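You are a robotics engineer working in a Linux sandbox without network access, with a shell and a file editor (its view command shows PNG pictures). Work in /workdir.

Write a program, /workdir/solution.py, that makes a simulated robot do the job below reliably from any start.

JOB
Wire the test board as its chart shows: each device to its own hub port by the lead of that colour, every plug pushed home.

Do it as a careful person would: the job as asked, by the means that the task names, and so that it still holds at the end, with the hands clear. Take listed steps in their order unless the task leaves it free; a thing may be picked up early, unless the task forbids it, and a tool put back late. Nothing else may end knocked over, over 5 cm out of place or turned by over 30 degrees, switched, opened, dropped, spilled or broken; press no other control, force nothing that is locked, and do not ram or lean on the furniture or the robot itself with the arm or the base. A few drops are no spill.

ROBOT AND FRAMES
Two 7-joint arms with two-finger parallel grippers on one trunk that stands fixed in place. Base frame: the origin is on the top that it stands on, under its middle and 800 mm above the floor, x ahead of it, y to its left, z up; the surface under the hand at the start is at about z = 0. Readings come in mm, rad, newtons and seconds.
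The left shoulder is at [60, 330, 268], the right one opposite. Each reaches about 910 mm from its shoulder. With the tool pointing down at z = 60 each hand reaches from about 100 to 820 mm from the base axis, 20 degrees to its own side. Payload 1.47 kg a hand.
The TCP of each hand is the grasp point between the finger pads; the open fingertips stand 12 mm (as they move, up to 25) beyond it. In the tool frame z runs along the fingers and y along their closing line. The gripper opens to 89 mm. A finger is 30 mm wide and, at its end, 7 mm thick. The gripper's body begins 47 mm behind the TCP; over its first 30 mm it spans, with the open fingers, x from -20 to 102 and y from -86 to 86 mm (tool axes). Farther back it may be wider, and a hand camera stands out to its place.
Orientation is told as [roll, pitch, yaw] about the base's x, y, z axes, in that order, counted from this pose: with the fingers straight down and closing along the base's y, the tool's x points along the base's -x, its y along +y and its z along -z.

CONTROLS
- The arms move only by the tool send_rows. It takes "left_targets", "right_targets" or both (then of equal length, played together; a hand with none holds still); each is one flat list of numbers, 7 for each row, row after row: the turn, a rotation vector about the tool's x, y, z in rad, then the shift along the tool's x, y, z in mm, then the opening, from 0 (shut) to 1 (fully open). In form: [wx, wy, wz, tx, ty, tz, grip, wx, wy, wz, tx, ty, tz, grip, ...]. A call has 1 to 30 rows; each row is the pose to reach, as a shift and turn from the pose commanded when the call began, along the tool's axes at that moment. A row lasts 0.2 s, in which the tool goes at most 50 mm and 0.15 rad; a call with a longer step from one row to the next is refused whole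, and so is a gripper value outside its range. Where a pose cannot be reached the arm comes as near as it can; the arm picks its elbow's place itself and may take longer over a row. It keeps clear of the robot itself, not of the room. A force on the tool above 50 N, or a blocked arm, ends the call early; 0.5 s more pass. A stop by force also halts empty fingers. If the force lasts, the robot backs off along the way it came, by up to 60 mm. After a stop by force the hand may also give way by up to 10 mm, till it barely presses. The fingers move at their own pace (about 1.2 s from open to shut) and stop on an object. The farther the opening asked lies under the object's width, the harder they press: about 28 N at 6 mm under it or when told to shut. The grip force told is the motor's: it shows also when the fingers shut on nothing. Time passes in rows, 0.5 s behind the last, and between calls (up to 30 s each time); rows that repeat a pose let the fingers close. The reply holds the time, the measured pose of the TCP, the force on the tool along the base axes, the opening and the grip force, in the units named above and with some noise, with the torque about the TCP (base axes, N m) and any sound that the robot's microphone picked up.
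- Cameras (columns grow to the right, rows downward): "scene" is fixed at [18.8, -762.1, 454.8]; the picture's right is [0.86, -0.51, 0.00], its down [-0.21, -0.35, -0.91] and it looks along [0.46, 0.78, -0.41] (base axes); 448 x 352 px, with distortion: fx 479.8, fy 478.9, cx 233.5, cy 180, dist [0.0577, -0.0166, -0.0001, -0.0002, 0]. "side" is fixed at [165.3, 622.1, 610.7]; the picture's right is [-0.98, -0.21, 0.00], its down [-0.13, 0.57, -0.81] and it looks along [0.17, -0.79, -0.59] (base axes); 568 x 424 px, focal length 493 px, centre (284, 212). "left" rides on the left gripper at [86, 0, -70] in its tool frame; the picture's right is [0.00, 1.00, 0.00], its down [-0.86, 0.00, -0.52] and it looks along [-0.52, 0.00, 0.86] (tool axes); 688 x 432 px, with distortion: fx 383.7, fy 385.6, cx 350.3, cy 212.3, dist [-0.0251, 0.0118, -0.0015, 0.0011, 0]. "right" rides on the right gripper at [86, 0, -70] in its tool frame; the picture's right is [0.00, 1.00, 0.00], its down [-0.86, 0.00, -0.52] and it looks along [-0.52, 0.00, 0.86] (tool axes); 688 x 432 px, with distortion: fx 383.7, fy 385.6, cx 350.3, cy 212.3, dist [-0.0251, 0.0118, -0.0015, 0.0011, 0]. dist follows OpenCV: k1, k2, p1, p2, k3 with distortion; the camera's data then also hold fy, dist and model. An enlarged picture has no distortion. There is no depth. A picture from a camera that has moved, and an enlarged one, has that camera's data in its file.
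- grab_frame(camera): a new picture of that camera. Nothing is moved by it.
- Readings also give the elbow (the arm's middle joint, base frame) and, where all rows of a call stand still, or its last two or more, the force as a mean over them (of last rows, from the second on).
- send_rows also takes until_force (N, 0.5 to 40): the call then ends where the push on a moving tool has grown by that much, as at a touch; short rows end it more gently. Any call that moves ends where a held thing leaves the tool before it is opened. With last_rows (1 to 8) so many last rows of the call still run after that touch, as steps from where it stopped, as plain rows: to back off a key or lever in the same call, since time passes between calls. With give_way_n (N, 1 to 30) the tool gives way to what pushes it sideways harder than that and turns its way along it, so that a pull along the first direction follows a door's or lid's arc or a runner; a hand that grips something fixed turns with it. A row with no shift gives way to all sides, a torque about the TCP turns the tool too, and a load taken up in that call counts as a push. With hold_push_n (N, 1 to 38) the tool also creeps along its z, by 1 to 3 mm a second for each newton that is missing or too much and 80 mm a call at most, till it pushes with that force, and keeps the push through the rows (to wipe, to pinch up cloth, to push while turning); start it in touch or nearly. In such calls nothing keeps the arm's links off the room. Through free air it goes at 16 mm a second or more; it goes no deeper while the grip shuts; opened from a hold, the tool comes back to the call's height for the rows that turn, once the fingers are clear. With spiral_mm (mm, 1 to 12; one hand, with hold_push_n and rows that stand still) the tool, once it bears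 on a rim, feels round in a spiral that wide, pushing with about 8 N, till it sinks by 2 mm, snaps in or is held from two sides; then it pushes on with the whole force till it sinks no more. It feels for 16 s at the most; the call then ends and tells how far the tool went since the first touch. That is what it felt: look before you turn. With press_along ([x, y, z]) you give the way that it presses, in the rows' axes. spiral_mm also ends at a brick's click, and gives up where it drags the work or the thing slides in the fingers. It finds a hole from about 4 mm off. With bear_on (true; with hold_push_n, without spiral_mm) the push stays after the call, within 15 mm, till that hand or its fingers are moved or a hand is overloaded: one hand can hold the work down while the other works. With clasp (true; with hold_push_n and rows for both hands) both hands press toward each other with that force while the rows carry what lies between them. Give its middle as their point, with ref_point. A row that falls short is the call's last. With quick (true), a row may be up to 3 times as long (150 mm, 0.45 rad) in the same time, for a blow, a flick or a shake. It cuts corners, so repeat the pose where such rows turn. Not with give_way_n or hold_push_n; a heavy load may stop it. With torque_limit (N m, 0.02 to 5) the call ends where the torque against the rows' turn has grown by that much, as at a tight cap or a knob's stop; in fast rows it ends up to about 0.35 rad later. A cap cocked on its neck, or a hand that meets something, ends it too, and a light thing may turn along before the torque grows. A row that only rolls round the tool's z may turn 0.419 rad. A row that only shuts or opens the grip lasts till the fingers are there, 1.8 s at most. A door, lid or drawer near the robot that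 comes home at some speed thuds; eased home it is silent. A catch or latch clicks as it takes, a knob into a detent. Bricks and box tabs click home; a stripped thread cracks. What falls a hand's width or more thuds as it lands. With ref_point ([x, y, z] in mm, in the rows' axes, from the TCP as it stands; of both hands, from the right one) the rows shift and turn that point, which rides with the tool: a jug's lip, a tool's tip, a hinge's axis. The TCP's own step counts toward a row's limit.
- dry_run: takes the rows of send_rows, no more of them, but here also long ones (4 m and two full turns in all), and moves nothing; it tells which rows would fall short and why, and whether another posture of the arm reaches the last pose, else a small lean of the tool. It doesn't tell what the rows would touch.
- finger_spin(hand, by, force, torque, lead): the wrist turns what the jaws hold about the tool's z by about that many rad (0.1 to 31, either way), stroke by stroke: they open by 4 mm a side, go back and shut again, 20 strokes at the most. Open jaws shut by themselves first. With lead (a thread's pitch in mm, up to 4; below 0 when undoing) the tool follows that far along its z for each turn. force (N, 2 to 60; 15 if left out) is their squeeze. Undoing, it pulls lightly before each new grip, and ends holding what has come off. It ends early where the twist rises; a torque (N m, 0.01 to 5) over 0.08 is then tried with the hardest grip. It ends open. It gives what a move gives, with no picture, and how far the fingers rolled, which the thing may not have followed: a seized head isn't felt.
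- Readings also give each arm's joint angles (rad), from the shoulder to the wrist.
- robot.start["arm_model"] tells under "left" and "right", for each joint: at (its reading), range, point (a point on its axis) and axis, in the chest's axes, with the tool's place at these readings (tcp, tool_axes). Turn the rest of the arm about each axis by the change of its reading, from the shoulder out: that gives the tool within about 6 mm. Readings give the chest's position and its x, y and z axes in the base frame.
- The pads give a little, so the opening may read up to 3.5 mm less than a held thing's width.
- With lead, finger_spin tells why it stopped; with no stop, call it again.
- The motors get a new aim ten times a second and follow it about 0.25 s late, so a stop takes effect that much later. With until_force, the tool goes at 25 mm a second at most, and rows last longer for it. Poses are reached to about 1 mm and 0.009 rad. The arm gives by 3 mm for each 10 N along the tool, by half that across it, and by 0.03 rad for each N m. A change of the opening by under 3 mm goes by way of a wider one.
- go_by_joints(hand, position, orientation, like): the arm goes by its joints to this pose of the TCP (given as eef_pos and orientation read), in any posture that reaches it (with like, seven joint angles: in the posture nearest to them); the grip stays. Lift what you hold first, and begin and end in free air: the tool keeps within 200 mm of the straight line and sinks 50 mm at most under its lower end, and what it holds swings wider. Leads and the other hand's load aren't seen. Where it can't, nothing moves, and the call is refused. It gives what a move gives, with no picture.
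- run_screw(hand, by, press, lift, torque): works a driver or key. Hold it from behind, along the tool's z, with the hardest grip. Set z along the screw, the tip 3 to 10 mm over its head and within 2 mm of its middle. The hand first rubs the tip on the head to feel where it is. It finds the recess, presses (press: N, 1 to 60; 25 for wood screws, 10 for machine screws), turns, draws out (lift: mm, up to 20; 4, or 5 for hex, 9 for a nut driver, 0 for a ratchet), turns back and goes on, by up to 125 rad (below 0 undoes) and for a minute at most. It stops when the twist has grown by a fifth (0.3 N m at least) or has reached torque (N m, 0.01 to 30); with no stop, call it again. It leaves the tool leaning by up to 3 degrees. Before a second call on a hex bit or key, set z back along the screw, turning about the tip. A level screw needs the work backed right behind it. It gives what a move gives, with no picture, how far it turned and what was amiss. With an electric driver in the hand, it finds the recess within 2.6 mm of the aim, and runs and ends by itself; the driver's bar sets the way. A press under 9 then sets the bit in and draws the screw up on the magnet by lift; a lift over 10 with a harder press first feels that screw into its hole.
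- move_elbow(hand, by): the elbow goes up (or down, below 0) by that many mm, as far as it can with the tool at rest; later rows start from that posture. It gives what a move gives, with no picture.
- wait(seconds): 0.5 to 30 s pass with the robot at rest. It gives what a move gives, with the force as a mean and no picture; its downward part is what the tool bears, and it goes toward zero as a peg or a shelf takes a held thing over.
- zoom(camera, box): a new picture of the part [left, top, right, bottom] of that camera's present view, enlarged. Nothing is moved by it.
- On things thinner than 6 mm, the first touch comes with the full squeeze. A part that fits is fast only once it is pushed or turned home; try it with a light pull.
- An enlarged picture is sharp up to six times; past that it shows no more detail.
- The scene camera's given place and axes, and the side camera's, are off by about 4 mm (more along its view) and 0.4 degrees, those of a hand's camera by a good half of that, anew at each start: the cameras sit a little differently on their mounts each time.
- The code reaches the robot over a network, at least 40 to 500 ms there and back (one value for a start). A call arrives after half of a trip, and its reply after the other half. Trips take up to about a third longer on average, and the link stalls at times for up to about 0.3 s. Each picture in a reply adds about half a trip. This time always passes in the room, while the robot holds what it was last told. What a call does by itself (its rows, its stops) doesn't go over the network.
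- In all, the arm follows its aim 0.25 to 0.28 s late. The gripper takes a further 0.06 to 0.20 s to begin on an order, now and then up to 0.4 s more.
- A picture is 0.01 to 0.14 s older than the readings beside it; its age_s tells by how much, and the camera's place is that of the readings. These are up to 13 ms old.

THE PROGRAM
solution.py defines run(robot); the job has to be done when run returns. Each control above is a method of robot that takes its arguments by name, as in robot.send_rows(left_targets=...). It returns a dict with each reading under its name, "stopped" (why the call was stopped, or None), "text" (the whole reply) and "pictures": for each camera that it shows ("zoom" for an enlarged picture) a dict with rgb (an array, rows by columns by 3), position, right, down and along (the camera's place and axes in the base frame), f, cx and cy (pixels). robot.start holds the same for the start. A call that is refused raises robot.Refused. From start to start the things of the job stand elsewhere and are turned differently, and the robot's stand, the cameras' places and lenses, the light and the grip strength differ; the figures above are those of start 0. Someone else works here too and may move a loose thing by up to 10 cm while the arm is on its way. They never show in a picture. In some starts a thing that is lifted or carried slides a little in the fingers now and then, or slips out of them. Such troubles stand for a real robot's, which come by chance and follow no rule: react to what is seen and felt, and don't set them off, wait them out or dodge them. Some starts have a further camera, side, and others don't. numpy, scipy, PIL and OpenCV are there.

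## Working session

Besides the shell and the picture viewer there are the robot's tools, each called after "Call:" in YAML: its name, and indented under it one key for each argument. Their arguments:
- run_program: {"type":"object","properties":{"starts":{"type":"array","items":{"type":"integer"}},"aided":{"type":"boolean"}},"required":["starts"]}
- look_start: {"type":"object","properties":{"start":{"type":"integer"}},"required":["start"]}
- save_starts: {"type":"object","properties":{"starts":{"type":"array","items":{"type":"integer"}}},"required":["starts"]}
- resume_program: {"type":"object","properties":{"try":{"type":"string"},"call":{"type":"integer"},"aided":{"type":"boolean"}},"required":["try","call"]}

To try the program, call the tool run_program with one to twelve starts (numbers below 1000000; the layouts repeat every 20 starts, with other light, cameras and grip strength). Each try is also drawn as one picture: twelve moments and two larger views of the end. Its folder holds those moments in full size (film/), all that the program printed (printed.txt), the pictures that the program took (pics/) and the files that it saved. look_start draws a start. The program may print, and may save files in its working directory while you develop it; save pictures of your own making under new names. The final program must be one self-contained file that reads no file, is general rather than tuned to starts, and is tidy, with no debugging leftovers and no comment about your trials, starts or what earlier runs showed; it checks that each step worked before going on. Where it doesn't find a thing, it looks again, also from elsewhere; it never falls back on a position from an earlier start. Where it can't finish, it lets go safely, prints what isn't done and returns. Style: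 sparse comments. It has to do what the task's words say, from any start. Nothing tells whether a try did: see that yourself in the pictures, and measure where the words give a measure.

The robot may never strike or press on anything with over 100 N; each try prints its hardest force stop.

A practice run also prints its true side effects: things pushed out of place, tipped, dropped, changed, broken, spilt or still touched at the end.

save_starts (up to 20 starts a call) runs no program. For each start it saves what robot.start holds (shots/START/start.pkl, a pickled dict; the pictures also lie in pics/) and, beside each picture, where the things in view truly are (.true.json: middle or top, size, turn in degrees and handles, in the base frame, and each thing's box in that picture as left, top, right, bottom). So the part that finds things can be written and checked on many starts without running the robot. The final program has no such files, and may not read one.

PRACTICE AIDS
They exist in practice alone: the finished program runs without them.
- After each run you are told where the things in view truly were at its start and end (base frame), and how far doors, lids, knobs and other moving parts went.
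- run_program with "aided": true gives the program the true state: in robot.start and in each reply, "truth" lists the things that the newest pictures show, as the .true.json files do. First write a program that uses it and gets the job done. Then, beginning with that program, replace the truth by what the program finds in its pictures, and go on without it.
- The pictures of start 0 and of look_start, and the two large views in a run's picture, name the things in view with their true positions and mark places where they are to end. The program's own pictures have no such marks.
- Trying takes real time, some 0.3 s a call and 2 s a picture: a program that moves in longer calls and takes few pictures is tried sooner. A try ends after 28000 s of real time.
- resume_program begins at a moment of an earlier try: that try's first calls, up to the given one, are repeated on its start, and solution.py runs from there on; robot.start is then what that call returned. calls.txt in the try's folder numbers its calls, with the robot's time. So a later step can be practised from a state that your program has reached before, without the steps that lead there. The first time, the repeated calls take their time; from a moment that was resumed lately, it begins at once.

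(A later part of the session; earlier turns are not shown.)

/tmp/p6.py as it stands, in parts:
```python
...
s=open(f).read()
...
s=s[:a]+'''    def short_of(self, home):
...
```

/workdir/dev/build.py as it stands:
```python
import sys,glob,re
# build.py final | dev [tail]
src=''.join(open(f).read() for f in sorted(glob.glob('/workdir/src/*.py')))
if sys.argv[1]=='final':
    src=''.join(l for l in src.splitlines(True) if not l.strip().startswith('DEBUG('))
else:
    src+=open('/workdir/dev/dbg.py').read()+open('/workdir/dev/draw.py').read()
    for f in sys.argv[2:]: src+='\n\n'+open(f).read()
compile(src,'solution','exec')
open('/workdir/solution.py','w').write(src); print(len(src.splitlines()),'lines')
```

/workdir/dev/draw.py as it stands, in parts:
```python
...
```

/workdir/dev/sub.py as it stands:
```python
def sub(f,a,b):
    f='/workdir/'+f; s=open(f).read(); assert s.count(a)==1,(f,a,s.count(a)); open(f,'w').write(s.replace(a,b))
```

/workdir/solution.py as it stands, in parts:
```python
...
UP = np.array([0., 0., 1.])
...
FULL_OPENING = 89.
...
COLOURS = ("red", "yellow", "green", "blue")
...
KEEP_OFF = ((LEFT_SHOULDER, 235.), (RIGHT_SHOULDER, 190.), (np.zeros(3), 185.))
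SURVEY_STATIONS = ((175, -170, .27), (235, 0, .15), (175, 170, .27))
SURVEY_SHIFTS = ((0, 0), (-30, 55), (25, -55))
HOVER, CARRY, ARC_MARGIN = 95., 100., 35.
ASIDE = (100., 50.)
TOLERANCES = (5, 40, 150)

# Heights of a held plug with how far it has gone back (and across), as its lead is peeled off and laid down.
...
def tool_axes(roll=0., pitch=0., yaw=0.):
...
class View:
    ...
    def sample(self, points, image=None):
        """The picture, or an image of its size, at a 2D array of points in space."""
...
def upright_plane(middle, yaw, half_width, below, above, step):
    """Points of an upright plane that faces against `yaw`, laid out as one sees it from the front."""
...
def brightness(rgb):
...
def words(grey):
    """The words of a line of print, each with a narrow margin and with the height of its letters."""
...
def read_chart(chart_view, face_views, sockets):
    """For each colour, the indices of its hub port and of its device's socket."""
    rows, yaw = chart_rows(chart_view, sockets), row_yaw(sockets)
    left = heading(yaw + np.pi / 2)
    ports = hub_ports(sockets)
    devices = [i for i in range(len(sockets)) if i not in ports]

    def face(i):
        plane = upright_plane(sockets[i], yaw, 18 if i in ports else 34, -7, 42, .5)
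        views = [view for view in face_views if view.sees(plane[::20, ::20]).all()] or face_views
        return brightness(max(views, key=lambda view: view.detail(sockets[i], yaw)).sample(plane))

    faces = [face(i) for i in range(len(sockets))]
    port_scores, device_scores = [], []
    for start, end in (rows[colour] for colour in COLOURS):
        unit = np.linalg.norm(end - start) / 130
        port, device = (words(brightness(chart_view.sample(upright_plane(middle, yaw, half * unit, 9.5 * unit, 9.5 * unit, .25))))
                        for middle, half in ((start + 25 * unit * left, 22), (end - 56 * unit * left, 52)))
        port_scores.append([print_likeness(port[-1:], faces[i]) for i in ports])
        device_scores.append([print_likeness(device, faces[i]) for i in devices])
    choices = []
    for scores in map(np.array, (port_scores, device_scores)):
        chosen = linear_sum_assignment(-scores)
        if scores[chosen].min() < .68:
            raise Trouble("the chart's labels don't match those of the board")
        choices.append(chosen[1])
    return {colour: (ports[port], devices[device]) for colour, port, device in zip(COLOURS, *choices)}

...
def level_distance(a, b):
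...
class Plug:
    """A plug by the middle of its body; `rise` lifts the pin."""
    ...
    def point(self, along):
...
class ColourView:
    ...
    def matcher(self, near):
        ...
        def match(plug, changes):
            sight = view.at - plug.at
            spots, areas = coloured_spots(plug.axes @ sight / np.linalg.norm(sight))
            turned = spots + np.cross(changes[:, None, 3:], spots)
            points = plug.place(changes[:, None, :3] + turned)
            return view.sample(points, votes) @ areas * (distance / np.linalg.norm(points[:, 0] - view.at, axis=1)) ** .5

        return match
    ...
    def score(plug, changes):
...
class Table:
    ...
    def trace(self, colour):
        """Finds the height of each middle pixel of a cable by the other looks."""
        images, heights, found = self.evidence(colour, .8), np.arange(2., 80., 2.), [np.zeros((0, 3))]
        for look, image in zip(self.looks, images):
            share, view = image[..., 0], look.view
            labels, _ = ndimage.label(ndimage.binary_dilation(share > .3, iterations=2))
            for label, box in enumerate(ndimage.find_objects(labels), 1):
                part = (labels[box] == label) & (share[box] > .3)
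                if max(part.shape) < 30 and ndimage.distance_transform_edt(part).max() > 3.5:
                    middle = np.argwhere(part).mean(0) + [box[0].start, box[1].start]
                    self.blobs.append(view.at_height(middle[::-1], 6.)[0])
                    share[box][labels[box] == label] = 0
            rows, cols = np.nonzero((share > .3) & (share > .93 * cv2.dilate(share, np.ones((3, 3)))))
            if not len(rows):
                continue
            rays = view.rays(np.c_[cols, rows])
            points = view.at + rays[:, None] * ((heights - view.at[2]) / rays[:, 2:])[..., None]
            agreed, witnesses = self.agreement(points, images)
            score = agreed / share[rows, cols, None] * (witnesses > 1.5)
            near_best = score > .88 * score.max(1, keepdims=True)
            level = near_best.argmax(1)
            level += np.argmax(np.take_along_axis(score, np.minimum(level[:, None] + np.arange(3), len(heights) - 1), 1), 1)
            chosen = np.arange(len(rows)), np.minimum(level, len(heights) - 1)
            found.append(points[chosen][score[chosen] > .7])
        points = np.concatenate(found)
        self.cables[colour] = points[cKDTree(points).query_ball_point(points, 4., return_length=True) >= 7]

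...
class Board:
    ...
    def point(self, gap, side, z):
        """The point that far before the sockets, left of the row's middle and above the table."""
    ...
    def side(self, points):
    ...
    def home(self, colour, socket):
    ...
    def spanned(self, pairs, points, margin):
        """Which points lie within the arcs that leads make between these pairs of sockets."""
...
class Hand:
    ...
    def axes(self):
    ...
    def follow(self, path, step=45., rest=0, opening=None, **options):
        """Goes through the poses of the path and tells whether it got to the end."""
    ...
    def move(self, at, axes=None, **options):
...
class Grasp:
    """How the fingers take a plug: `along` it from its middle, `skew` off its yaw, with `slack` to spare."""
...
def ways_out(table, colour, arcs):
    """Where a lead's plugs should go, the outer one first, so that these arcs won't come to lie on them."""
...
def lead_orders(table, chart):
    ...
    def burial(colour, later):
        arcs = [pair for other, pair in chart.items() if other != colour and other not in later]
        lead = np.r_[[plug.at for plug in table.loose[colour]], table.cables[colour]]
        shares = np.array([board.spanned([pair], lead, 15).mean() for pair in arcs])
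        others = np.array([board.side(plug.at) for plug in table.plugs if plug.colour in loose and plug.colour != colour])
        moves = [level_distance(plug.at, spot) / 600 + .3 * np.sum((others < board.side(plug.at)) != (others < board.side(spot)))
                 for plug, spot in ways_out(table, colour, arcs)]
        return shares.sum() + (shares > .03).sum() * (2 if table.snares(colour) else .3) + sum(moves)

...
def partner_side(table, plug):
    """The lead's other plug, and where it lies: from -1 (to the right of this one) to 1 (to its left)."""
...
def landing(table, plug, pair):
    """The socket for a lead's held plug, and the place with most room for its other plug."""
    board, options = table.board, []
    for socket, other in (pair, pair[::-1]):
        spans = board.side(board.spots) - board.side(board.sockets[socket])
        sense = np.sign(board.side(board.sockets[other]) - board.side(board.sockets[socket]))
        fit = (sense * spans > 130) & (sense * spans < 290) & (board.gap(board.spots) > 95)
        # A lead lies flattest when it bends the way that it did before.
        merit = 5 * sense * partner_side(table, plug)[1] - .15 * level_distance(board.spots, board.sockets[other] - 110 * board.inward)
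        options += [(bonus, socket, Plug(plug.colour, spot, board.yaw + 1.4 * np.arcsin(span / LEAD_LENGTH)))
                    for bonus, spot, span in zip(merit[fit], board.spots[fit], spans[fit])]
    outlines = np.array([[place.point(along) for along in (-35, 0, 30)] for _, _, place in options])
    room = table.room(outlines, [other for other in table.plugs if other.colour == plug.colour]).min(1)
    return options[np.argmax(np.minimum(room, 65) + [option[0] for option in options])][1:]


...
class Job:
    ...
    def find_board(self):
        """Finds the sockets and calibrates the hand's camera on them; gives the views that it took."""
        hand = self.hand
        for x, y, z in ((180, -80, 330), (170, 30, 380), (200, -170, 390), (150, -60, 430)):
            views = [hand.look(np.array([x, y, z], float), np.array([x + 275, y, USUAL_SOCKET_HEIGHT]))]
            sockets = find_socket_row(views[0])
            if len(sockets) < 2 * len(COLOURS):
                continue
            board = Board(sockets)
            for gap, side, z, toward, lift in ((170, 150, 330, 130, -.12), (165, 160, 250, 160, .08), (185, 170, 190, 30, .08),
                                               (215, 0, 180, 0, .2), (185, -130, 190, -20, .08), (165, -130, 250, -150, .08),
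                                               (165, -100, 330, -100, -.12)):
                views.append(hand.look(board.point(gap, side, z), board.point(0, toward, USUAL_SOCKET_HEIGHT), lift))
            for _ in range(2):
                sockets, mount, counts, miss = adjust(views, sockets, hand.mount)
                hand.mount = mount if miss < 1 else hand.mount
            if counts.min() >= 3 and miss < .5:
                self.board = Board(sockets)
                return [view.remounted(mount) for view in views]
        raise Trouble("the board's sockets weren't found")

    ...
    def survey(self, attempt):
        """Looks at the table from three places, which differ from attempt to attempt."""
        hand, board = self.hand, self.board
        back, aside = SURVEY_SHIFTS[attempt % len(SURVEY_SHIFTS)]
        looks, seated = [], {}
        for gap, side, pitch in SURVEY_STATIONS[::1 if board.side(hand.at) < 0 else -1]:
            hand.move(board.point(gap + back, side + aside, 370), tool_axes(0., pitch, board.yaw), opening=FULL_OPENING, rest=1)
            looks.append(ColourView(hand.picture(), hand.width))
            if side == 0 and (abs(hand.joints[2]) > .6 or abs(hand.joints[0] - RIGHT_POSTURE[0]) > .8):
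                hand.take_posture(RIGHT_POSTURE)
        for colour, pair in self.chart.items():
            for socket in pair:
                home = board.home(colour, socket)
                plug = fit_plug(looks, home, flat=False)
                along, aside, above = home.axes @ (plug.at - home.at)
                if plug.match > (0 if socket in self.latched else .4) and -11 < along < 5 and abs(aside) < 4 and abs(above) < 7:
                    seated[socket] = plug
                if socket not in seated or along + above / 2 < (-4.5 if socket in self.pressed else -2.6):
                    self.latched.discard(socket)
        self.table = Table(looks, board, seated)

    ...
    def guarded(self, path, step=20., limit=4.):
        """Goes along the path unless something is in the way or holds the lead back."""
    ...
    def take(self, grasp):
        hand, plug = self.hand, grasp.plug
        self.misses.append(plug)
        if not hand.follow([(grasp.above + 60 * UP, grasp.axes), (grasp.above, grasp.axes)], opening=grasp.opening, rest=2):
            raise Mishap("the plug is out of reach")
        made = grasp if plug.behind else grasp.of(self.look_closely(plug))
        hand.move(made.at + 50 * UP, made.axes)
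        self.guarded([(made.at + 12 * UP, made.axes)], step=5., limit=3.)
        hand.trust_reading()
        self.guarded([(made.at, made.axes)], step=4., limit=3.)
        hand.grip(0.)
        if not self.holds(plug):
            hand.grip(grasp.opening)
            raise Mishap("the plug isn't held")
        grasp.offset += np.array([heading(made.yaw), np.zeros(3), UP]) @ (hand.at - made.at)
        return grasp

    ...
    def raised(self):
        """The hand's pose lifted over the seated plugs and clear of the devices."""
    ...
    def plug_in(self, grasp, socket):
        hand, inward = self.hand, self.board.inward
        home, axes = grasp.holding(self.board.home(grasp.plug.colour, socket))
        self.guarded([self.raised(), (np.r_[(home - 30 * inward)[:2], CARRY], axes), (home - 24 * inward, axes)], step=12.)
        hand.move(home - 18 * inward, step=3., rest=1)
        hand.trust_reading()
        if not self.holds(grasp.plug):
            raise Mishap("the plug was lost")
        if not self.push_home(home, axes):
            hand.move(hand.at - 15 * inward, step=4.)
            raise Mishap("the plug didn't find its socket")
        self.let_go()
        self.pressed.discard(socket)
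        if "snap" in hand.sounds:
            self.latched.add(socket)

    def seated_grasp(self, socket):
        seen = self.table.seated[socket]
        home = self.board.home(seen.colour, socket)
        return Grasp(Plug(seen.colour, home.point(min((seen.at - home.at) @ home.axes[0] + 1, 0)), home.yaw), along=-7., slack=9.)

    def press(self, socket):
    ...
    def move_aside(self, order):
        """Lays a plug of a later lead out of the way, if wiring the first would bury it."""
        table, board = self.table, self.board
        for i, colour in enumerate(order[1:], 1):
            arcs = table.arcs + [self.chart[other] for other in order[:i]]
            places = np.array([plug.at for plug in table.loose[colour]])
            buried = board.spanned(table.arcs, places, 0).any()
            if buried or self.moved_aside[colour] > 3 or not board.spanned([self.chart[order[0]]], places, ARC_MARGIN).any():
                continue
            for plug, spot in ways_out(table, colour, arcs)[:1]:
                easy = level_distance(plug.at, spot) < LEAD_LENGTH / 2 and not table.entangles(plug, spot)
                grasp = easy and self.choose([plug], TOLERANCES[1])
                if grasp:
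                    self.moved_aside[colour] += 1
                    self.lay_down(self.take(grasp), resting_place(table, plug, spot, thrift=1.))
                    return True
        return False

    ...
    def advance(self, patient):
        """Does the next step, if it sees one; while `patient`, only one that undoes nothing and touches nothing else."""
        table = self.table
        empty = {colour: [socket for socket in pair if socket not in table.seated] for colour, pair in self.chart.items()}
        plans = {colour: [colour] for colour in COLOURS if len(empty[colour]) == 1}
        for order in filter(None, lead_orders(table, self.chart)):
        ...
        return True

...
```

```bash
cd /workdir && cat > /tmp/p8.py <<'EOF'
exec(open('/workdir/dev/sub.py').read())
a,b,c,e,f=['src/%s.py'%n for n in ('a_head','b_board','c_table','e_plan','f_job')]
sub(b,'''        port, device = (words(brightness(chart_view.sample(upright_plane(middle, yaw, half * unit, 9.5 * unit, 9.5 * unit, .25))))
                        for middle, half in ((start + 25 * unit * left, 22), (end - 56 * unit * left, 52)))
''','''        labels = [upright_plane(middle, yaw, half * unit, 9.5 * unit, 9.5 * unit, .25)
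                  for middle, half in ((start + 25 * unit * left, 22), (end - 56 * unit * left, 52))]
        port, device = (words(brightness(chart_view.sample(label))) for label in labels)
''')
sub(c,'''            return view.sample(points, votes) @ areas * (distance / np.linalg.norm(points[:, 0] - view.at, axis=1)) ** .5
''','''            nearness = distance / np.linalg.norm(points[:, 0] - view.at, axis=1)
            return view.sample(points, votes) @ areas * nearness ** .5
''')
sub(c,'''            near_best = score > .88 * score.max(1, keepdims=True)
            level = near_best.argmax(1)
            level += np.argmax(np.take_along_axis(score, np.minimum(level[:, None] + np.arange(3), len(heights) - 1), 1), 1)
            chosen = np.arange(len(rows)), np.minimum(level, len(heights) - 1)
''','''            lowest = (score > .88 * score.max(1, keepdims=True)).argmax(1)
            levels = np.minimum(lowest[:, None] + np.arange(3), len(heights) - 1)
            each = np.arange(len(rows))
            chosen = each, levels[each, np.take_along_axis(score, levels, 1).argmax(1)]
''')
sub(e,'''        others = np.array([board.side(plug.at) for plug in table.plugs if plug.colour in loose and plug.colour != colour])
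        moves = [level_distance(plug.at, spot) / 600 + .3 * np.sum((others < board.side(plug.at)) != (others < board.side(spot)))
                 for plug, spot in ways_out(table, colour, arcs)]
''','''        others = np.array([board.side(plug.at) for other in set(loose) - {colour} for plug in table.loose[other]])
        moves = [level_distance(plug.at, spot) / 600
                 + .3 * np.sum((others < board.side(plug.at)) != (others < board.side(spot)))
                 for plug, spot in ways_out(table, colour, arcs)]
''')
sub(e,'''        # A lead lies flattest when it bends the way that it did before.
        merit = 5 * sense * partner_side(table, plug)[1] - .15 * level_distance(board.spots, board.sockets[other] - 110 * board.inward)
''','''        merit = -.15 * level_distance(board.spots, board.sockets[other] - 110 * board.inward)
        # A lead lies flattest when it bends the way that it did before.
        merit += 5 * sense * partner_side(table, plug)[1]
''')
sub(a,'''SURVEY_STATIONS = ''','''
# Places of the camera before the sockets: gap, side, height, the side that it looks toward, and its lift.
BOARD_STATIONS = ((170, 150, 330, 130, -.12), (165, 160, 250, 160, .08), (185, 170, 190, 30, .08), (215, 0, 180, 0, .2),
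                  (185, -130, 190, -20, .08), (165, -130, 250, -150, .08), (165, -100, 330, -100, -.12))
SURVEY_STATIONS = ''')
sub(f,'''            for gap, side, z, toward, lift in ((170, 150, 330, 130, -.12), (165, 160, 250, 160, .08), (185, 170, 190, 30, .08),
                                               (215, 0, 180, 0, .2), (185, -130, 190, -20, .08), (165, -130, 250, -150, .08),
                                               (165, -100, 330, -100, -.12)):
''','''            for gap, side, z, toward, lift in BOARD_STATIONS:
''')
sub(f,'''            hand.move(board.point(gap + back, side + aside, 370), tool_axes(0., pitch, board.yaw), opening=FULL_OPENING, rest=1)
''','''            station = board.point(gap + back, side + aside, 370)
            hand.move(station, tool_axes(0., pitch, board.yaw), opening=FULL_OPENING, rest=1)
''')
sub(f,'''                if plug.match > (0 if socket in self.latched else .4) and -11 < along < 5 and abs(aside) < 4 and abs(above) < 7:
''','''                in_place = -11 < along < 5 and abs(aside) < 4 and abs(above) < 7
                if in_place and plug.match > (0 if socket in self.latched else .4):
''')
sub(f,'''        if not hand.follow([(grasp.above + 60 * UP, grasp.axes), (grasp.above, grasp.axes)], opening=grasp.opening, rest=2):
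''','''        approach = [(grasp.above + 60 * UP, grasp.axes), (grasp.above, grasp.axes)]
        if not hand.follow(approach, opening=grasp.opening, rest=2):
''')
sub(f,'''        self.guarded([self.raised(), (np.r_[(home - 30 * inward)[:2], CARRY], axes), (home - 24 * inward, axes)], step=12.)
''','''        over = np.r_[(home - 30 * inward)[:2], CARRY]
        self.guarded([self.raised(), (over, axes), (home - 24 * inward, axes)], step=12.)
''')
sub(f,'''        return Grasp(Plug(seen.colour, home.point(min((seen.at - home.at) @ home.axes[0] + 1, 0)), home.yaw), along=-7., slack=9.)
''','''        along = min((seen.at - home.at) @ home.axes[0] + 1, 0)
        return Grasp(Plug(seen.colour, home.point(along), home.yaw), along=-7., slack=9.)
''')
sub(f,'''            buried = board.spanned(table.arcs, places, 0).any()
            if buried or self.moved_aside[colour] > 3 or not board.spanned([self.chart[order[0]]], places, ARC_MARGIN).any():
''','''            in_the_way = board.spanned([self.chart[order[0]]], places, ARC_MARGIN).any()
            if not in_the_way or board.spanned(table.arcs, places, 0).any() or self.moved_aside[colour] > 3:
''')
sub(f,'''        """Does the next step, if it sees one; while `patient`, only one that undoes nothing and touches nothing else."""
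''','''        """Does the next step, if it sees one; while `patient`, only the one that it likes best."""
''')
sub(f,'''        empty = {colour: [socket for socket in pair if socket not in table.seated] for colour, pair in self.chart.items()}
''','''        empty = {colour: [socket for socket in self.chart[colour] if socket not in table.seated] for colour in COLOURS}
''')
sub(a,'''HOVER, CARRY, ARC_MARGIN = 95., 100., 35.
ASIDE = (100., 50.)
TOLERANCES = (5, 40, 150)
''','''
HOVER, CARRY = 95., 100.
# Room that a waiting plug needs beside a wired lead, and how far out the two plugs of a waiting lead are laid.
ARC_MARGIN, ASIDE = 35., (100., 50.)
# How much may lie in the way of the fingers, from a clean grasp to a last resort.
TOLERANCES = (5, 40, 150)
''')
EOF
python3 /tmp/p8.py; python3 dev/build.py final && awk 'length>120{print FNR": "length": "$0}' solution.py; python3 dev/build.py dev; cp -r src dev/src_v4; grep -n "^class \|^def " solution.py | head -3
```

```text
1205 lines
1273 lines
54:class Trouble(Exception):
58:class Mishap(Exception):
62:def tool_axes(roll=0., pitch=0., yaw=0.):
```

Call:
run_program:
  starts: [2160,2360,2100,2340,2200,316,318,309,303,312,313,317]

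```text
start 2160: the program ran to its end; ended at 616 s after 239 calls; force stops 0; side effects: none; picture: runs/020_start2160/film.png
truly, at the start (base frame, mm): green lead middle [210.0, 193.0, 3.0]; green plug middle [337.0, 163.0, 7.0], turned -117.0 degrees; green plug middle [308.0, 106.0, 7.0], turned -117.0 degrees; red lead middle [212.0, -13.0, 5.0]; red plug middle [334.0, 17.0, 7.0], turned -95.0 degrees; red plug middle [342.0, -48.0, 7.0], turned -90.0 degrees; blue lead middle [238.0, -72.0, 3.0]; blue plug middle [365.0, -91.0, 7.0], turned -117.0 degrees; blue plug middle [342.0, -155.0, 7.0], turned -111.0 degrees; yellow lead middle [266.0, -226.0, 3.0]; yellow plug middle [396.0, -213.0, 7.0], turned -98.0 degrees; yellow plug middle [387.0, -276.0, 7.0], turned -98.0 degrees; blue chip capsule middle [162.0, 215.0, 6.0], turned -180.0 degrees; brass ballast ring middle [172.0, 265.0, 6.0], turned 180.0 degrees
truly, at the end (base frame, mm): green lead middle [329.0, 11.0, 28.0]; green plug middle [438.0, -79.0, 39.0], turned -90.0 degrees; green plug middle [439.0, 80.0, 40.0], turned 81.0 degrees; red lead middle [322.0, -103.0, 20.0]; red plug middle [439.0, -3.0, 40.0], turned -90.0 degrees; red plug middle [438.0, -200.0, 39.0], turned -174.0 degrees; blue lead middle [319.0, -202.0, 18.0]; blue plug middle [439.0, -117.0, 40.0], turned -90.0 degrees; blue plug middle [439.0, -285.0, 39.0], turned -90.0 degrees; yellow lead middle [323.0, 52.0, 20.0]; yellow plug middle [439.0, 165.0, 40.0], turned -90.0 degrees; yellow plug middle [438.0, -41.0, 39.0], turned -90.0 degrees; carrier leaflet middle [449.0, 520.0, 133.0], turned -90.0 degrees; red funnel insert middle [230.0, 445.0, 14.0], turned 180.0 degrees; numbered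 carrier body middle [168.0, 442.0, 15.0], turned -160.0 degrees; ribbed carrier foot middle [197.0, 510.0, 9.0], turned -180.0 degrees
All four leads are wired as the chart shows, every plug pushed home.

start 2360: the program ran to its end; ended at 654 s after 240 calls; force stops 0; side effects: none; picture: runs/020_start2360/film.png
truly, at the start (base frame, mm): green lead middle [210.0, 193.0, 3.0]; green plug middle [338.0, 163.0, 7.0], turned -118.0 degrees; green plug middle [308.0, 106.0, 7.0], turned -118.0 degrees; red lead middle [212.0, -13.0, 5.0]; red plug middle [334.0, 17.0, 7.0], turned -95.0 degrees; red plug middle [342.0, -48.0, 7.0], turned -90.0 degrees; blue lead middle [238.0, -72.0, 3.0]; blue plug middle [365.0, -91.0, 7.0], turned -117.0 degrees; blue plug middle [342.0, -155.0, 7.0], turned -111.0 degrees; yellow lead middle [266.0, -226.0, 3.0]; yellow plug middle [396.0, -213.0, 7.0], turned -98.0 degrees; yellow plug middle [387.0, -277.0, 7.0], turned -98.0 degrees; blue chip capsule middle [162.0, 215.0, 6.0], turned 180.0 degrees; brass ballast ring middle [172.0, 265.0, 6.0], turned 180.0 degrees
truly, at the end (base frame, mm): green lead middle [330.0, 12.0, 28.0]; green plug middle [439.0, -79.0, 40.0], turned -90.0 degrees; green plug middle [439.0, 80.0, 40.0], turned 51.0 degrees; red lead middle [322.0, -102.0, 21.0]; red plug middle [439.0, -3.0, 40.0], turned -90.0 degrees; red plug middle [438.0, -200.0, 41.0], turned 4.0 degrees; blue lead middle [319.0, -202.0, 19.0]; blue plug middle [439.0, -117.0, 40.0], turned -90.0 degrees; blue plug middle [439.0, -285.0, 40.0], turned -90.0 degrees; yellow lead middle [323.0, 52.0, 21.0]; yellow plug middle [439.0, 165.0, 40.0], turned -90.0 degrees; yellow plug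 middle [439.0, -41.0, 40.0], turned -90.0 degrees; carrier leaflet middle [449.0, 520.0, 133.0], turned -90.0 degrees; red funnel insert middle [230.0, 445.0, 14.0], turned 180.0 degrees; numbered carrier body middle [168.0, 442.0, 15.0], turned -160.0 degrees; ribbed carrier foot middle [197.0, 510.0, 9.0], turned 180.0 degrees
All four leads are wired as the chart shows, every plug pushed home.

start 2100: the program ran to its end; ended at 709 s after 241 calls; force stops 0; side effects: none; picture: runs/020_start2100/film.png
truly, at the start (base frame, mm): green lead middle [210.0, 193.0, 3.0]; green plug middle [338.0, 163.0, 7.0], turned -118.0 degrees; green plug middle [308.0, 106.0, 7.0], turned -118.0 degrees; red lead middle [212.0, -13.0, 5.0]; red plug middle [334.0, 17.0, 7.0], turned -95.0 degrees; red plug middle [342.0, -48.0, 7.0], turned -90.0 degrees; blue lead middle [238.0, -72.0, 3.0]; blue plug middle [365.0, -91.0, 7.0], turned -117.0 degrees; blue plug middle [342.0, -155.0, 7.0], turned -111.0 degrees; yellow lead middle [266.0, -226.0, 3.0]; yellow plug middle [396.0, -213.0, 7.0], turned -98.0 degrees; yellow plug middle [387.0, -277.0, 7.0], turned -98.0 degrees; blue chip capsule middle [162.0, 215.0, 6.0], turned 180.0 degrees; brass ballast ring middle [172.0, 265.0, 6.0], turned 180.0 degrees
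truly, at the end (base frame, mm): green lead middle [329.0, 11.0, 28.0]; green plug middle [438.0, -79.0, 39.0], turned -90.0 degrees; green plug middle [439.0, 80.0, 40.0], turned -126.0 degrees; red lead middle [322.0, -103.0, 22.0]; red plug middle [439.0, -3.0, 40.0], turned -90.0 degrees; red plug middle [438.0, -200.0, 41.0], turned 10.0 degrees; blue lead middle [319.0, -202.0, 19.0]; blue plug middle [438.0, -118.0, 41.0], turned -89.0 degrees; blue plug middle [438.0, -285.0, 39.0], turned -90.0 degrees; yellow lead middle [323.0, 52.0, 21.0]; yellow plug middle [439.0, 165.0, 40.0], turned -90.0 degrees; yellow plug middle [439.0, -41.0, 39.0], turned -90.0 degrees; carrier leaflet middle [449.0, 520.0, 133.0], turned -90.0 degrees
All four leads are wired as the chart shows, every plug pushed home.

start 2340: the program ran to its end; ended at 614 s after 241 calls; force stops 0; side effects: none; picture: runs/020_start2340/film.png
truly, at the start (base frame, mm): green lead middle [210.0, 193.0, 3.0]; green plug middle [338.0, 163.0, 7.0], turned -118.0 degrees; green plug middle [308.0, 106.0, 7.0], turned -118.0 degrees; red lead middle [212.0, -13.0, 5.0]; red plug middle [334.0, 17.0, 7.0], turned -95.0 degrees; red plug middle [342.0, -48.0, 7.0], turned -90.0 degrees; blue lead middle [238.0, -72.0, 3.0]; blue plug middle [365.0, -91.0, 7.0], turned -117.0 degrees; blue plug middle [342.0, -155.0, 7.0], turned -111.0 degrees; yellow lead middle [266.0, -226.0, 3.0]; yellow plug middle [396.0, -213.0, 7.0], turned -98.0 degrees; yellow plug middle [387.0, -277.0, 7.0], turned -98.0 degrees; blue chip capsule middle [162.0, 215.0, 6.0], turned 180.0 degrees; brass ballast ring middle [172.0, 265.0, 6.0], turned 180.0 degrees
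truly, at the end (base frame, mm): green lead middle [330.0, 12.0, 28.0]; green plug middle [439.0, -79.0, 40.0], turned -91.0 degrees; green plug middle [439.0, 80.0, 40.0], turned 106.0 degrees; red lead middle [322.0, -102.0, 22.0]; red plug middle [439.0, -3.0, 40.0], turned -90.0 degrees; red plug middle [438.0, -200.0, 41.0], turned 7.0 degrees; blue lead middle [319.0, -202.0, 20.0]; blue plug middle [439.0, -117.0, 40.0], turned -90.0 degrees; blue plug middle [438.0, -285.0, 41.0], turned -90.0 degrees; yellow lead middle [323.0, 52.0, 21.0]; yellow plug middle [439.0, 165.0, 40.0], turned -90.0 degrees; yellow plug middle [439.0, -41.0, 40.0], turned -90.0 degrees; carrier leaflet middle [449.0, 520.0, 133.0], turned -90.0 degrees
All four leads are wired as the chart shows, every plug pushed home.

start 2200: the program ran to its end; ended at 605 s after 240 calls; force stops 0; side effects: none; picture: runs/020_start2200/film.png
truly, at the start (base frame, mm): green lead middle [210.0, 193.0, 3.0]; green plug middle [338.0, 163.0, 7.0], turned -118.0 degrees; green plug middle [308.0, 106.0, 7.0], turned -118.0 degrees; red lead middle [212.0, -13.0, 5.0]; red plug middle [334.0, 17.0, 7.0], turned -95.0 degrees; red plug middle [342.0, -48.0, 7.0], turned -90.0 degrees; blue lead middle [238.0, -72.0, 3.0]; blue plug middle [365.0, -91.0, 7.0], turned -117.0 degrees; blue plug middle [342.0, -155.0, 7.0], turned -111.0 degrees; yellow lead middle [266.0, -226.0, 3.0]; yellow plug middle [396.0, -213.0, 7.0], turned -98.0 degrees; yellow plug middle [387.0, -277.0, 7.0], turned -98.0 degrees; blue chip capsule middle [162.0, 215.0, 6.0], turned 180.0 degrees
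truly, at the end (base frame, mm): green lead middle [330.0, 11.0, 28.0]; green plug middle [439.0, -79.0, 40.0], turned -90.0 degrees; green plug middle [439.0, 80.0, 40.0], turned -158.0 degrees; red lead middle [322.0, -103.0, 21.0]; red plug middle [439.0, -3.0, 40.0], turned -90.0 degrees; red plug middle [439.0, -200.0, 40.0], turned -20.0 degrees; blue lead middle [319.0, -202.0, 19.0]; blue plug middle [439.0, -117.0, 40.0], turned -90.0 degrees; blue plug middle [439.0, -285.0, 40.0], turned -90.0 degrees; yellow lead middle [323.0, 52.0, 21.0]; yellow plug middle [439.0, 165.0, 40.0], turned -90.0 degrees; yellow plug middle [439.0, -41.0, 40.0], turned -90.0 degrees; carrier leaflet middle [449.0, 520.0, 133.0], turned -90.0 degrees; red funnel insert middle [230.0, 445.0, 14.0], turned 180.0 degrees; numbered carrier body middle [168.0, 442.0, 15.0], turned -160.0 degrees; ribbed carrier foot middle [197.0, 510.0, 9.0], turned 180.0 degrees
All four leads are wired as the chart shows, every plug pushed home.

start 316: the program ran to its end; ended at 606 s after 240 calls; force stops 0; side effects: none; picture: runs/020_start316/film.png
truly, at the start (base frame, mm): green lead middle [153.0, 46.0, 4.0]; green plug middle [277.0, 87.0, 7.0], turned -86.0 degrees; green plug middle [282.0, 22.0, 7.0], turned -86.0 degrees; red lead middle [284.0, 88.0, 3.0]; red plug middle [414.0, 74.0, 7.0], turned -110.0 degrees; red plug middle [392.0, 14.0, 7.0], turned -110.0 degrees; blue lead middle [225.0, -97.0, 3.0]; blue plug middle [355.0, -111.0, 7.0], turned -111.0 degrees; blue plug middle [332.0, -171.0, 7.0], turned -111.0 degrees; yellow lead middle [174.0, -302.0, 3.0]; yellow plug middle [300.0, -268.0, 7.0], turned -89.0 degrees; yellow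 plug middle [301.0, -332.0, 7.0], turned -89.0 degrees; blue chip capsule middle [162.0, 165.0, 6.0], turned 180.0 degrees
truly, at the end (base frame, mm): green lead middle [318.0, -49.0, 21.0]; green plug middle [438.0, -129.0, 39.0], turned 90.0 degrees; green plug middle [439.0, 30.0, 40.0], turned 90.0 degrees; red lead middle [329.0, -145.0, 29.0]; red plug middle [439.0, -250.0, 40.0], turned -90.0 degrees; red plug middle [439.0, -53.0, 40.0], turned 152.0 degrees; blue lead middle [319.0, -252.0, 19.0]; blue plug middle [439.0, -167.0, 40.0], turned -90.0 degrees; blue plug middle [438.0, -335.0, 40.0], turned -90.0 degrees; yellow lead middle [322.0, 9.0, 22.0]; yellow plug middle [439.0, 115.0, 40.0], turned -90.0 degrees; yellow plug middle [439.0, -91.0, 40.0], turned -90.0 degrees; carrier leaflet middle [449.0, 470.0, 133.0], turned -90.0 degrees; red funnel insert middle [230.0, 395.0, 14.0], turned 180.0 degrees
All four leads are wired as the chart shows, every plug pushed home.

start 318: the program ran to its end; ended at 575 s after 221 calls; force stops 0; side effects: none; picture: runs/020_start318/film.png
truly, at the start (base frame, mm): green lead middle [203.0, 159.0, 3.0]; green plug middle [334.0, 137.0, 7.0], turned -117.0 degrees; green plug middle [305.0, 80.0, 7.0], turned -117.0 degrees; red lead middle [272.0, 27.0, 3.0]; red plug middle [401.0, 12.0, 7.0], turned -111.0 degrees; red plug middle [379.0, -48.0, 7.0], turned -111.0 degrees; blue lead middle [268.0, -174.0, 4.0]; blue plug middle [381.0, -118.0, 7.0], turned -75.0 degrees; blue plug middle [398.0, -180.0, 7.0], turned -75.0 degrees; yellow lead middle [186.0, -175.0, 3.0]; yellow plug middle [315.0, -192.0, 7.0], turned -112.0 degrees; yellow plug middle [292.0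, -252.0, 7.0], turned -112.0 degrees; blue chip capsule middle [162.0, 215.0, 6.0], turned 180.0 degrees; brass ballast ring middle [172.0, 265.0, 6.0], turned 180.0 degrees
truly, at the end (base frame, mm): green lead middle [329.0, 12.0, 28.0]; green plug middle [439.0, -79.0, 40.0], turned -90.0 degrees; green plug middle [439.0, 80.0, 40.0], turned -135.0 degrees; red lead middle [322.0, -100.0, 20.0]; red plug middle [438.0, -3.0, 41.0], turned -89.0 degrees; red plug middle [439.0, -200.0, 40.0], turned -90.0 degrees; blue lead middle [320.0, -200.0, 18.0]; blue plug middle [439.0, -117.0, 40.0], turned -90.0 degrees; blue plug middle [439.0, -285.0, 40.0], turned -90.0 degrees; yellow lead middle [324.0, 51.0, 21.0]; yellow plug middle [439.0, 165.0, 41.0], turned -90.0 degrees; yellow plug middle [439.0, -41.0, 40.0], turned -90.0 degrees; carrier leaflet middle [449.0, 520.0, 133.0], turned -90.0 degrees; red funnel insert middle [230.0, 445.0, 14.0], turned 180.0 degrees; numbered carrier body middle [168.0, 442.0, 15.0], turned -160.0 degrees; ribbed carrier foot middle [197.0, 510.0, 9.0], turned 180.0 degrees
All four leads are wired as the chart shows, every plug pushed home.

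start 309: the program ran to its end; ended at 643 s after 259 calls; force stops 0; side effects: none; picture: runs/020_start309/film.png
truly, at the start (base frame, mm): green lead middle [133.0, 43.0, 3.0]; green plug middle [260.0, 74.0, 7.0], turned -91.0 degrees; green plug middle [259.0, 10.0, 7.0], turned -92.0 degrees; red lead middle [253.0, -12.0, 3.0]; red plug middle [367.0, 51.0, 7.0], turned -76.0 degrees; red plug middle [384.0, -11.0, 7.0], turned -75.0 degrees; blue lead middle [209.0, -154.0, 3.0]; blue plug middle [328.0, -100.0, 7.0], turned -80.0 degrees; blue plug middle [339.0, -163.0, 7.0], turned -80.0 degrees; yellow lead middle [278.0, -202.0, 3.0]; yellow plug middle [407.0, -170.0, 7.0], turned -124.0 degrees; yellow plug middle [371.0, -223.0, 7.0], turned -124.0 degrees; blue chip capsule middle [162.0, 215.0, 6.0], turned 180.0 degrees; brass ballast ring middle [172.0, 265.0, 6.0], turned 180.0 degrees
truly, at the end (base frame, mm): green lead middle [319.0, -1.0, 18.0]; green plug middle [439.0, 80.0, 40.0], turned -90.0 degrees; green plug middle [439.0, -79.0, 40.0], turned -90.0 degrees; red lead middle [322.0, -102.0, 18.0]; red plug middle [439.0, -3.0, 40.0], turned -90.0 degrees; red plug middle [439.0, -200.0, 40.0], turned -90.0 degrees; blue lead middle [319.0, -200.0, 18.0]; blue plug middle [438.0, -117.0, 41.0], turned -90.0 degrees; blue plug middle [439.0, -285.0, 40.0], turned -90.0 degrees; yellow lead middle [336.0, 33.0, 22.0]; yellow plug middle [439.0, 165.0, 40.0], turned -90.0 degrees; yellow plug middle [438.0, -41.0, 39.0], turned -90.0 degrees; carrier leaflet middle [449.0, 520.0, 133.0], turned -90.0 degrees; red funnel insert middle [230.0, 445.0, 14.0], turned 180.0 degrees; numbered carrier body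 middle [168.0, 442.0, 15.0], turned -160.0 degrees; ribbed carrier foot middle [197.0, 510.0, 9.0], turned 180.0 degrees
All four leads are wired as the chart shows, every plug pushed home.

start 303: the program ran to its end; ended at 619 s after 247 calls; force stops 0; side effects: none; picture: runs/020_start303/film.png
truly, at the start (base frame, mm): green lead middle [137.0, 50.0, 4.0]; green plug middle [261.0, 84.0, 8.0], turned -90.0 degrees; green plug middle [265.0, 20.0, 7.0], turned -89.0 degrees; red lead middle [266.0, 71.0, 3.0]; red plug middle [391.0, 110.0, 7.0], turned -87.0 degrees; red plug middle [395.0, 46.0, 7.0], turned -87.0 degrees; blue lead middle [222.0, -174.0, 3.0]; blue plug middle [306.0, -74.0, 7.0], turned -54.0 degrees; blue plug middle [344.0, -126.0, 7.0], turned -54.0 degrees; yellow lead middle [187.0, -310.0, 3.0]; yellow plug middle [282.0, -220.0, 7.0], turned -60.0 degrees; yellow plug middle [313.0, -276.0, 7.0], turned -60.0 degrees; blue chip capsule middle [162.0, 215.0, 6.0], turned 180.0 degrees
truly, at the end (base frame, mm): green lead middle [318.0, 0.0, 20.0]; green plug middle [438.0, 80.0, 41.0], turned -90.0 degrees; green plug middle [439.0, -79.0, 40.0], turned -90.0 degrees; red lead middle [322.0, -102.0, 19.0]; red plug middle [439.0, -3.0, 40.0], turned -90.0 degrees; red plug middle [439.0, -200.0, 40.0], turned -90.0 degrees; blue lead middle [320.0, -202.0, 18.0]; blue plug middle [439.0, -117.0, 40.0], turned -90.0 degrees; blue plug middle [439.0, -285.0, 40.0], turned -90.0 degrees; yellow lead middle [323.0, 59.0, 22.0]; yellow plug middle [439.0, 165.0, 40.0], turned -90.0 degrees; yellow plug middle [439.0, -41.0, 40.0], turned -90.0 degrees; carrier leaflet middle [449.0, 520.0,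 133.0], turned -90.0 degrees
All four leads are wired as the chart shows, every plug pushed home.

start 312: the program ran to its end; ended at 611 s after 241 calls; force stops 0; side effects: none; picture: runs/020_start312/film.png
truly, at the start (base frame, mm): green lead middle [166.0, 98.0, 4.0]; green plug middle [289.0, 144.0, 7.0], turned -84.0 degrees; green plug middle [296.0, 80.0, 7.0], turned -84.0 degrees; red lead middle [282.0, 81.0, 3.0]; red plug middle [404.0, 129.0, 7.0], turned -83.0 degrees; red plug middle [412.0, 65.0, 7.0], turned -83.0 degrees; blue lead middle [239.0, -139.0, 4.0]; blue plug middle [366.0, -93.0, 7.0], turned -84.0 degrees; blue plug middle [364.0, -162.0, 7.0], turned -83.0 degrees; yellow lead middle [246.0, -217.0, 3.0]; yellow plug middle [377.0, -221.0, 7.0], turned -100.0 degrees; yellow plug middle [359.0, -281.0, 7.0], turned -107.0 degrees; blue chip capsule middle [162.0, 215.0, 6.0], turned 180.0 degrees; brass ballast ring middle [172.0, 265.0, 6.0], turned 180.0 degrees
truly, at the end (base frame, mm): green lead middle [318.0, 0.0, 20.0]; green plug middle [439.0, 80.0, 40.0], turned -90.0 degrees; green plug middle [438.0, -79.0, 39.0], turned -167.0 degrees; red lead middle [322.0, -103.0, 18.0]; red plug middle [439.0, -3.0, 39.0], turned -90.0 degrees; red plug middle [439.0, -200.0, 40.0], turned -90.0 degrees; blue lead middle [319.0, -200.0, 17.0]; blue plug middle [439.0, -117.0, 40.0], turned -90.0 degrees; blue plug middle [438.0, -285.0, 40.0], turned -90.0 degrees; yellow lead middle [323.0, 60.0, 21.0]; yellow plug middle [439.0, 165.0, 40.0], turned -90.0 degrees; yellow plug middle [439.0, -41.0, 40.0], turned -90.0 degrees; carrier leaflet middle [449.0, 520.0, 133.0], turned -90.0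 degrees; red funnel insert middle [230.0, 445.0, 14.0], turned 180.0 degrees; numbered carrier body middle [168.0, 442.0, 15.0], turned -160.0 degrees; ribbed carrier foot middle [197.0, 510.0, 9.0], turned 180.0 degrees
All four leads are wired as the chart shows, every plug pushed home.

start 313: the program ran to its end; ended at 824 s after 312 calls; force stops 0; side effects: none; picture: runs/020_start313/film.png
truly, at the start (base frame, mm): green lead middle [163.0, 73.0, 3.0]; green plug middle [280.0, 132.0, 7.0], turned -77.0 degrees; green plug middle [294.0, 69.0, 7.0], turned -77.0 degrees; red lead middle [297.0, 97.0, 6.0]; red plug middle [426.0, 87.0, 7.0], turned -109.0 degrees; red plug middle [405.0, 26.0, 7.0], turned -109.0 degrees; blue lead middle [204.0, -109.0, 4.0]; blue plug middle [345.0, -67.0, 7.0], turned -81.0 degrees; blue plug middle [311.0, -133.0, 7.0], turned -73.0 degrees; yellow lead middle [238.0, -194.0, 4.0]; yellow plug middle [351.0, -200.0, 7.0], turned -118.0 degrees; yellow plug middle [363.0, -267.0, 7.0], turned -112.0 degrees; blue chip capsule middle [162.0, 265.0, 6.0], turned 180.0 degrees
truly, at the end (base frame, mm): green lead middle [318.0, 51.0, 19.0]; green plug middle [439.0, 130.0, 40.0], turned -90.0 degrees; green plug middle [439.0, -29.0, 40.0], turned -90.0 degrees; red lead middle [321.0, -49.0, 19.0]; red plug middle [439.0, 47.0, 40.0], turned -90.0 degrees; red plug middle [439.0, -150.0, 40.0], turned -91.0 degrees; blue lead middle [320.0, -153.0, 18.0]; blue plug middle [439.0, -67.0, 40.0], turned -90.0 degrees; blue plug middle [438.0, -235.0, 40.0], turned -90.0 degrees; yellow lead middle [323.0, 108.0, 21.0]; yellow plug middle [439.0, 215.0, 40.0], turned -90.0 degrees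; yellow plug middle [439.0, 9.0, 40.0], turned -90.0 degrees; carrier leaflet middle [449.0, 570.0, 133.0], turned -90.0 degrees; red funnel insert middle [230.0, 495.0, 14.0], turned 180.0 degrees; numbered carrier body middle [168.0, 492.0, 15.0], turned -160.0 degrees; brass ballast ring middle [172.0, 315.0, 6.0], turned 180.0 degrees
All four leads are wired as the chart shows, every plug pushed home.

start 317: the program ran to its end; ended at 580 s after 221 calls; force stops 0; side effects: none; picture: runs/020_start317/film.png
truly, at the start (base frame, mm): green lead middle [144.0, 66.0, 3.0]; green plug middle [257.0, 130.0, 7.0], turned -75.0 degrees; green plug middle [274.0, 68.0, 7.0], turned -75.0 degrees; red lead middle [291.0, 31.0, 3.0]; red plug middle [407.0, 97.0, 7.0], turned -79.0 degrees; red plug middle [419.0, 34.0, 7.0], turned -79.0 degrees; blue lead middle [263.0, -222.0, 3.0]; blue plug middle [346.0, -122.0, 7.0], turned -56.0 degrees; blue plug middle [384.0, -174.0, 7.0], turned -55.0 degrees; yellow lead middle [153.0, -195.0, 4.0]; yellow plug middle [267.0, -132.0, 7.0], turned -76.0 degrees; yellow plug middle [284.0, -200.0, 7.0], turned -78.0 degrees; blue chip capsule middle [162.0, 215.0, 6.0], turned 180.0 degrees; brass ballast ring middle [172.0, 265.0, 6.0], turned 180.0 degrees
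truly, at the end (base frame, mm): green lead middle [318.0, 1.0, 20.0]; green plug middle [439.0, 80.0, 40.0], turned -90.0 degrees; green plug middle [439.0, -79.0, 40.0], turned -90.0 degrees; red lead middle [322.0, -102.0, 21.0]; red plug middle [439.0, -3.0, 40.0], turned -90.0 degrees; red plug middle [439.0, -200.0, 40.0], turned -90.0 degrees; blue lead middle [327.0, -208.0, 28.0]; blue plug middle [439.0, -285.0, 40.0], turned 149.0 degrees; blue plug middle [438.0, -117.0, 41.0], turned -89.0 degrees; yellow lead middle [323.0, 59.0, 22.0]; yellow plug middle [439.0, 165.0, 40.0], turned -90.0 degrees; yellow plug middle [439.0, -41.0, 40.0], turned -90.0 degrees; carrier leaflet middle [449.0, 520.0, 133.0], turned -90.0 degrees; red funnel insert middle [230.0, 445.0, 14.0], turned 180.0 degrees; numbered carrier body middle [168.0, 442.0, 15.0], turned -160.0 degrees; ribbed carrier foot middle [197.0, 510.0, 9.0], turned 180.0 degrees
All four leads are wired as the chart shows, every plug pushed home.
```

```bash
cd /workdir; ls; ls runs | tail -20; bash dev/sum.sh runs/020_start313 | head -100
```

```text
dev
pics
runs
shots
solution.py
src
start0
v
017_start212
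017_start214
017_start216
017_start217
017_start218
018_start220
018_start228
018_start235
020_start2100
020_start2160
020_start2200
020_start2340
020_start2360
020_start303
020_start309
020_start312
020_start313
020_start316
020_start317
020_start318
== runs/020_start313 312 824.1 All four leads are wired as the chart shows, every plug push
1st brgy (311,-133); aside yellow (363,-268) (363,-335); 1st brgy (315,-138); aside yellow (359,-200) (359,-285); 1st brgy (328,-205); L 7 (344,-67) 0.59; 2nd b (324,-68,z10); MISHAP the plug isn't where it was seen; 2nd b (324,-69,z10); MISHAP the plug isn't where it was seen; 2nd b None; 2nd b None; draw blue (323,-68,z11) 4 False; MISHAP the plug isn't where it was seen; 2nd b None; draw blue (323,-68,z11) 13 False; MISHAP the plug isn't where it was seen; 2nd b None; draw blue (323,-68,z11) 13 True; 2nd b (326,-14); 1st rgy (405,24); L 6 (354,21) 0.61; 2nd r (342,17); 1st gy (294,68); L 4 (344,127) 0.55; 2nd g (328,129); 1st y (325,-279); L 3 (344,216) 0.75; 2nd y (347,215)
```

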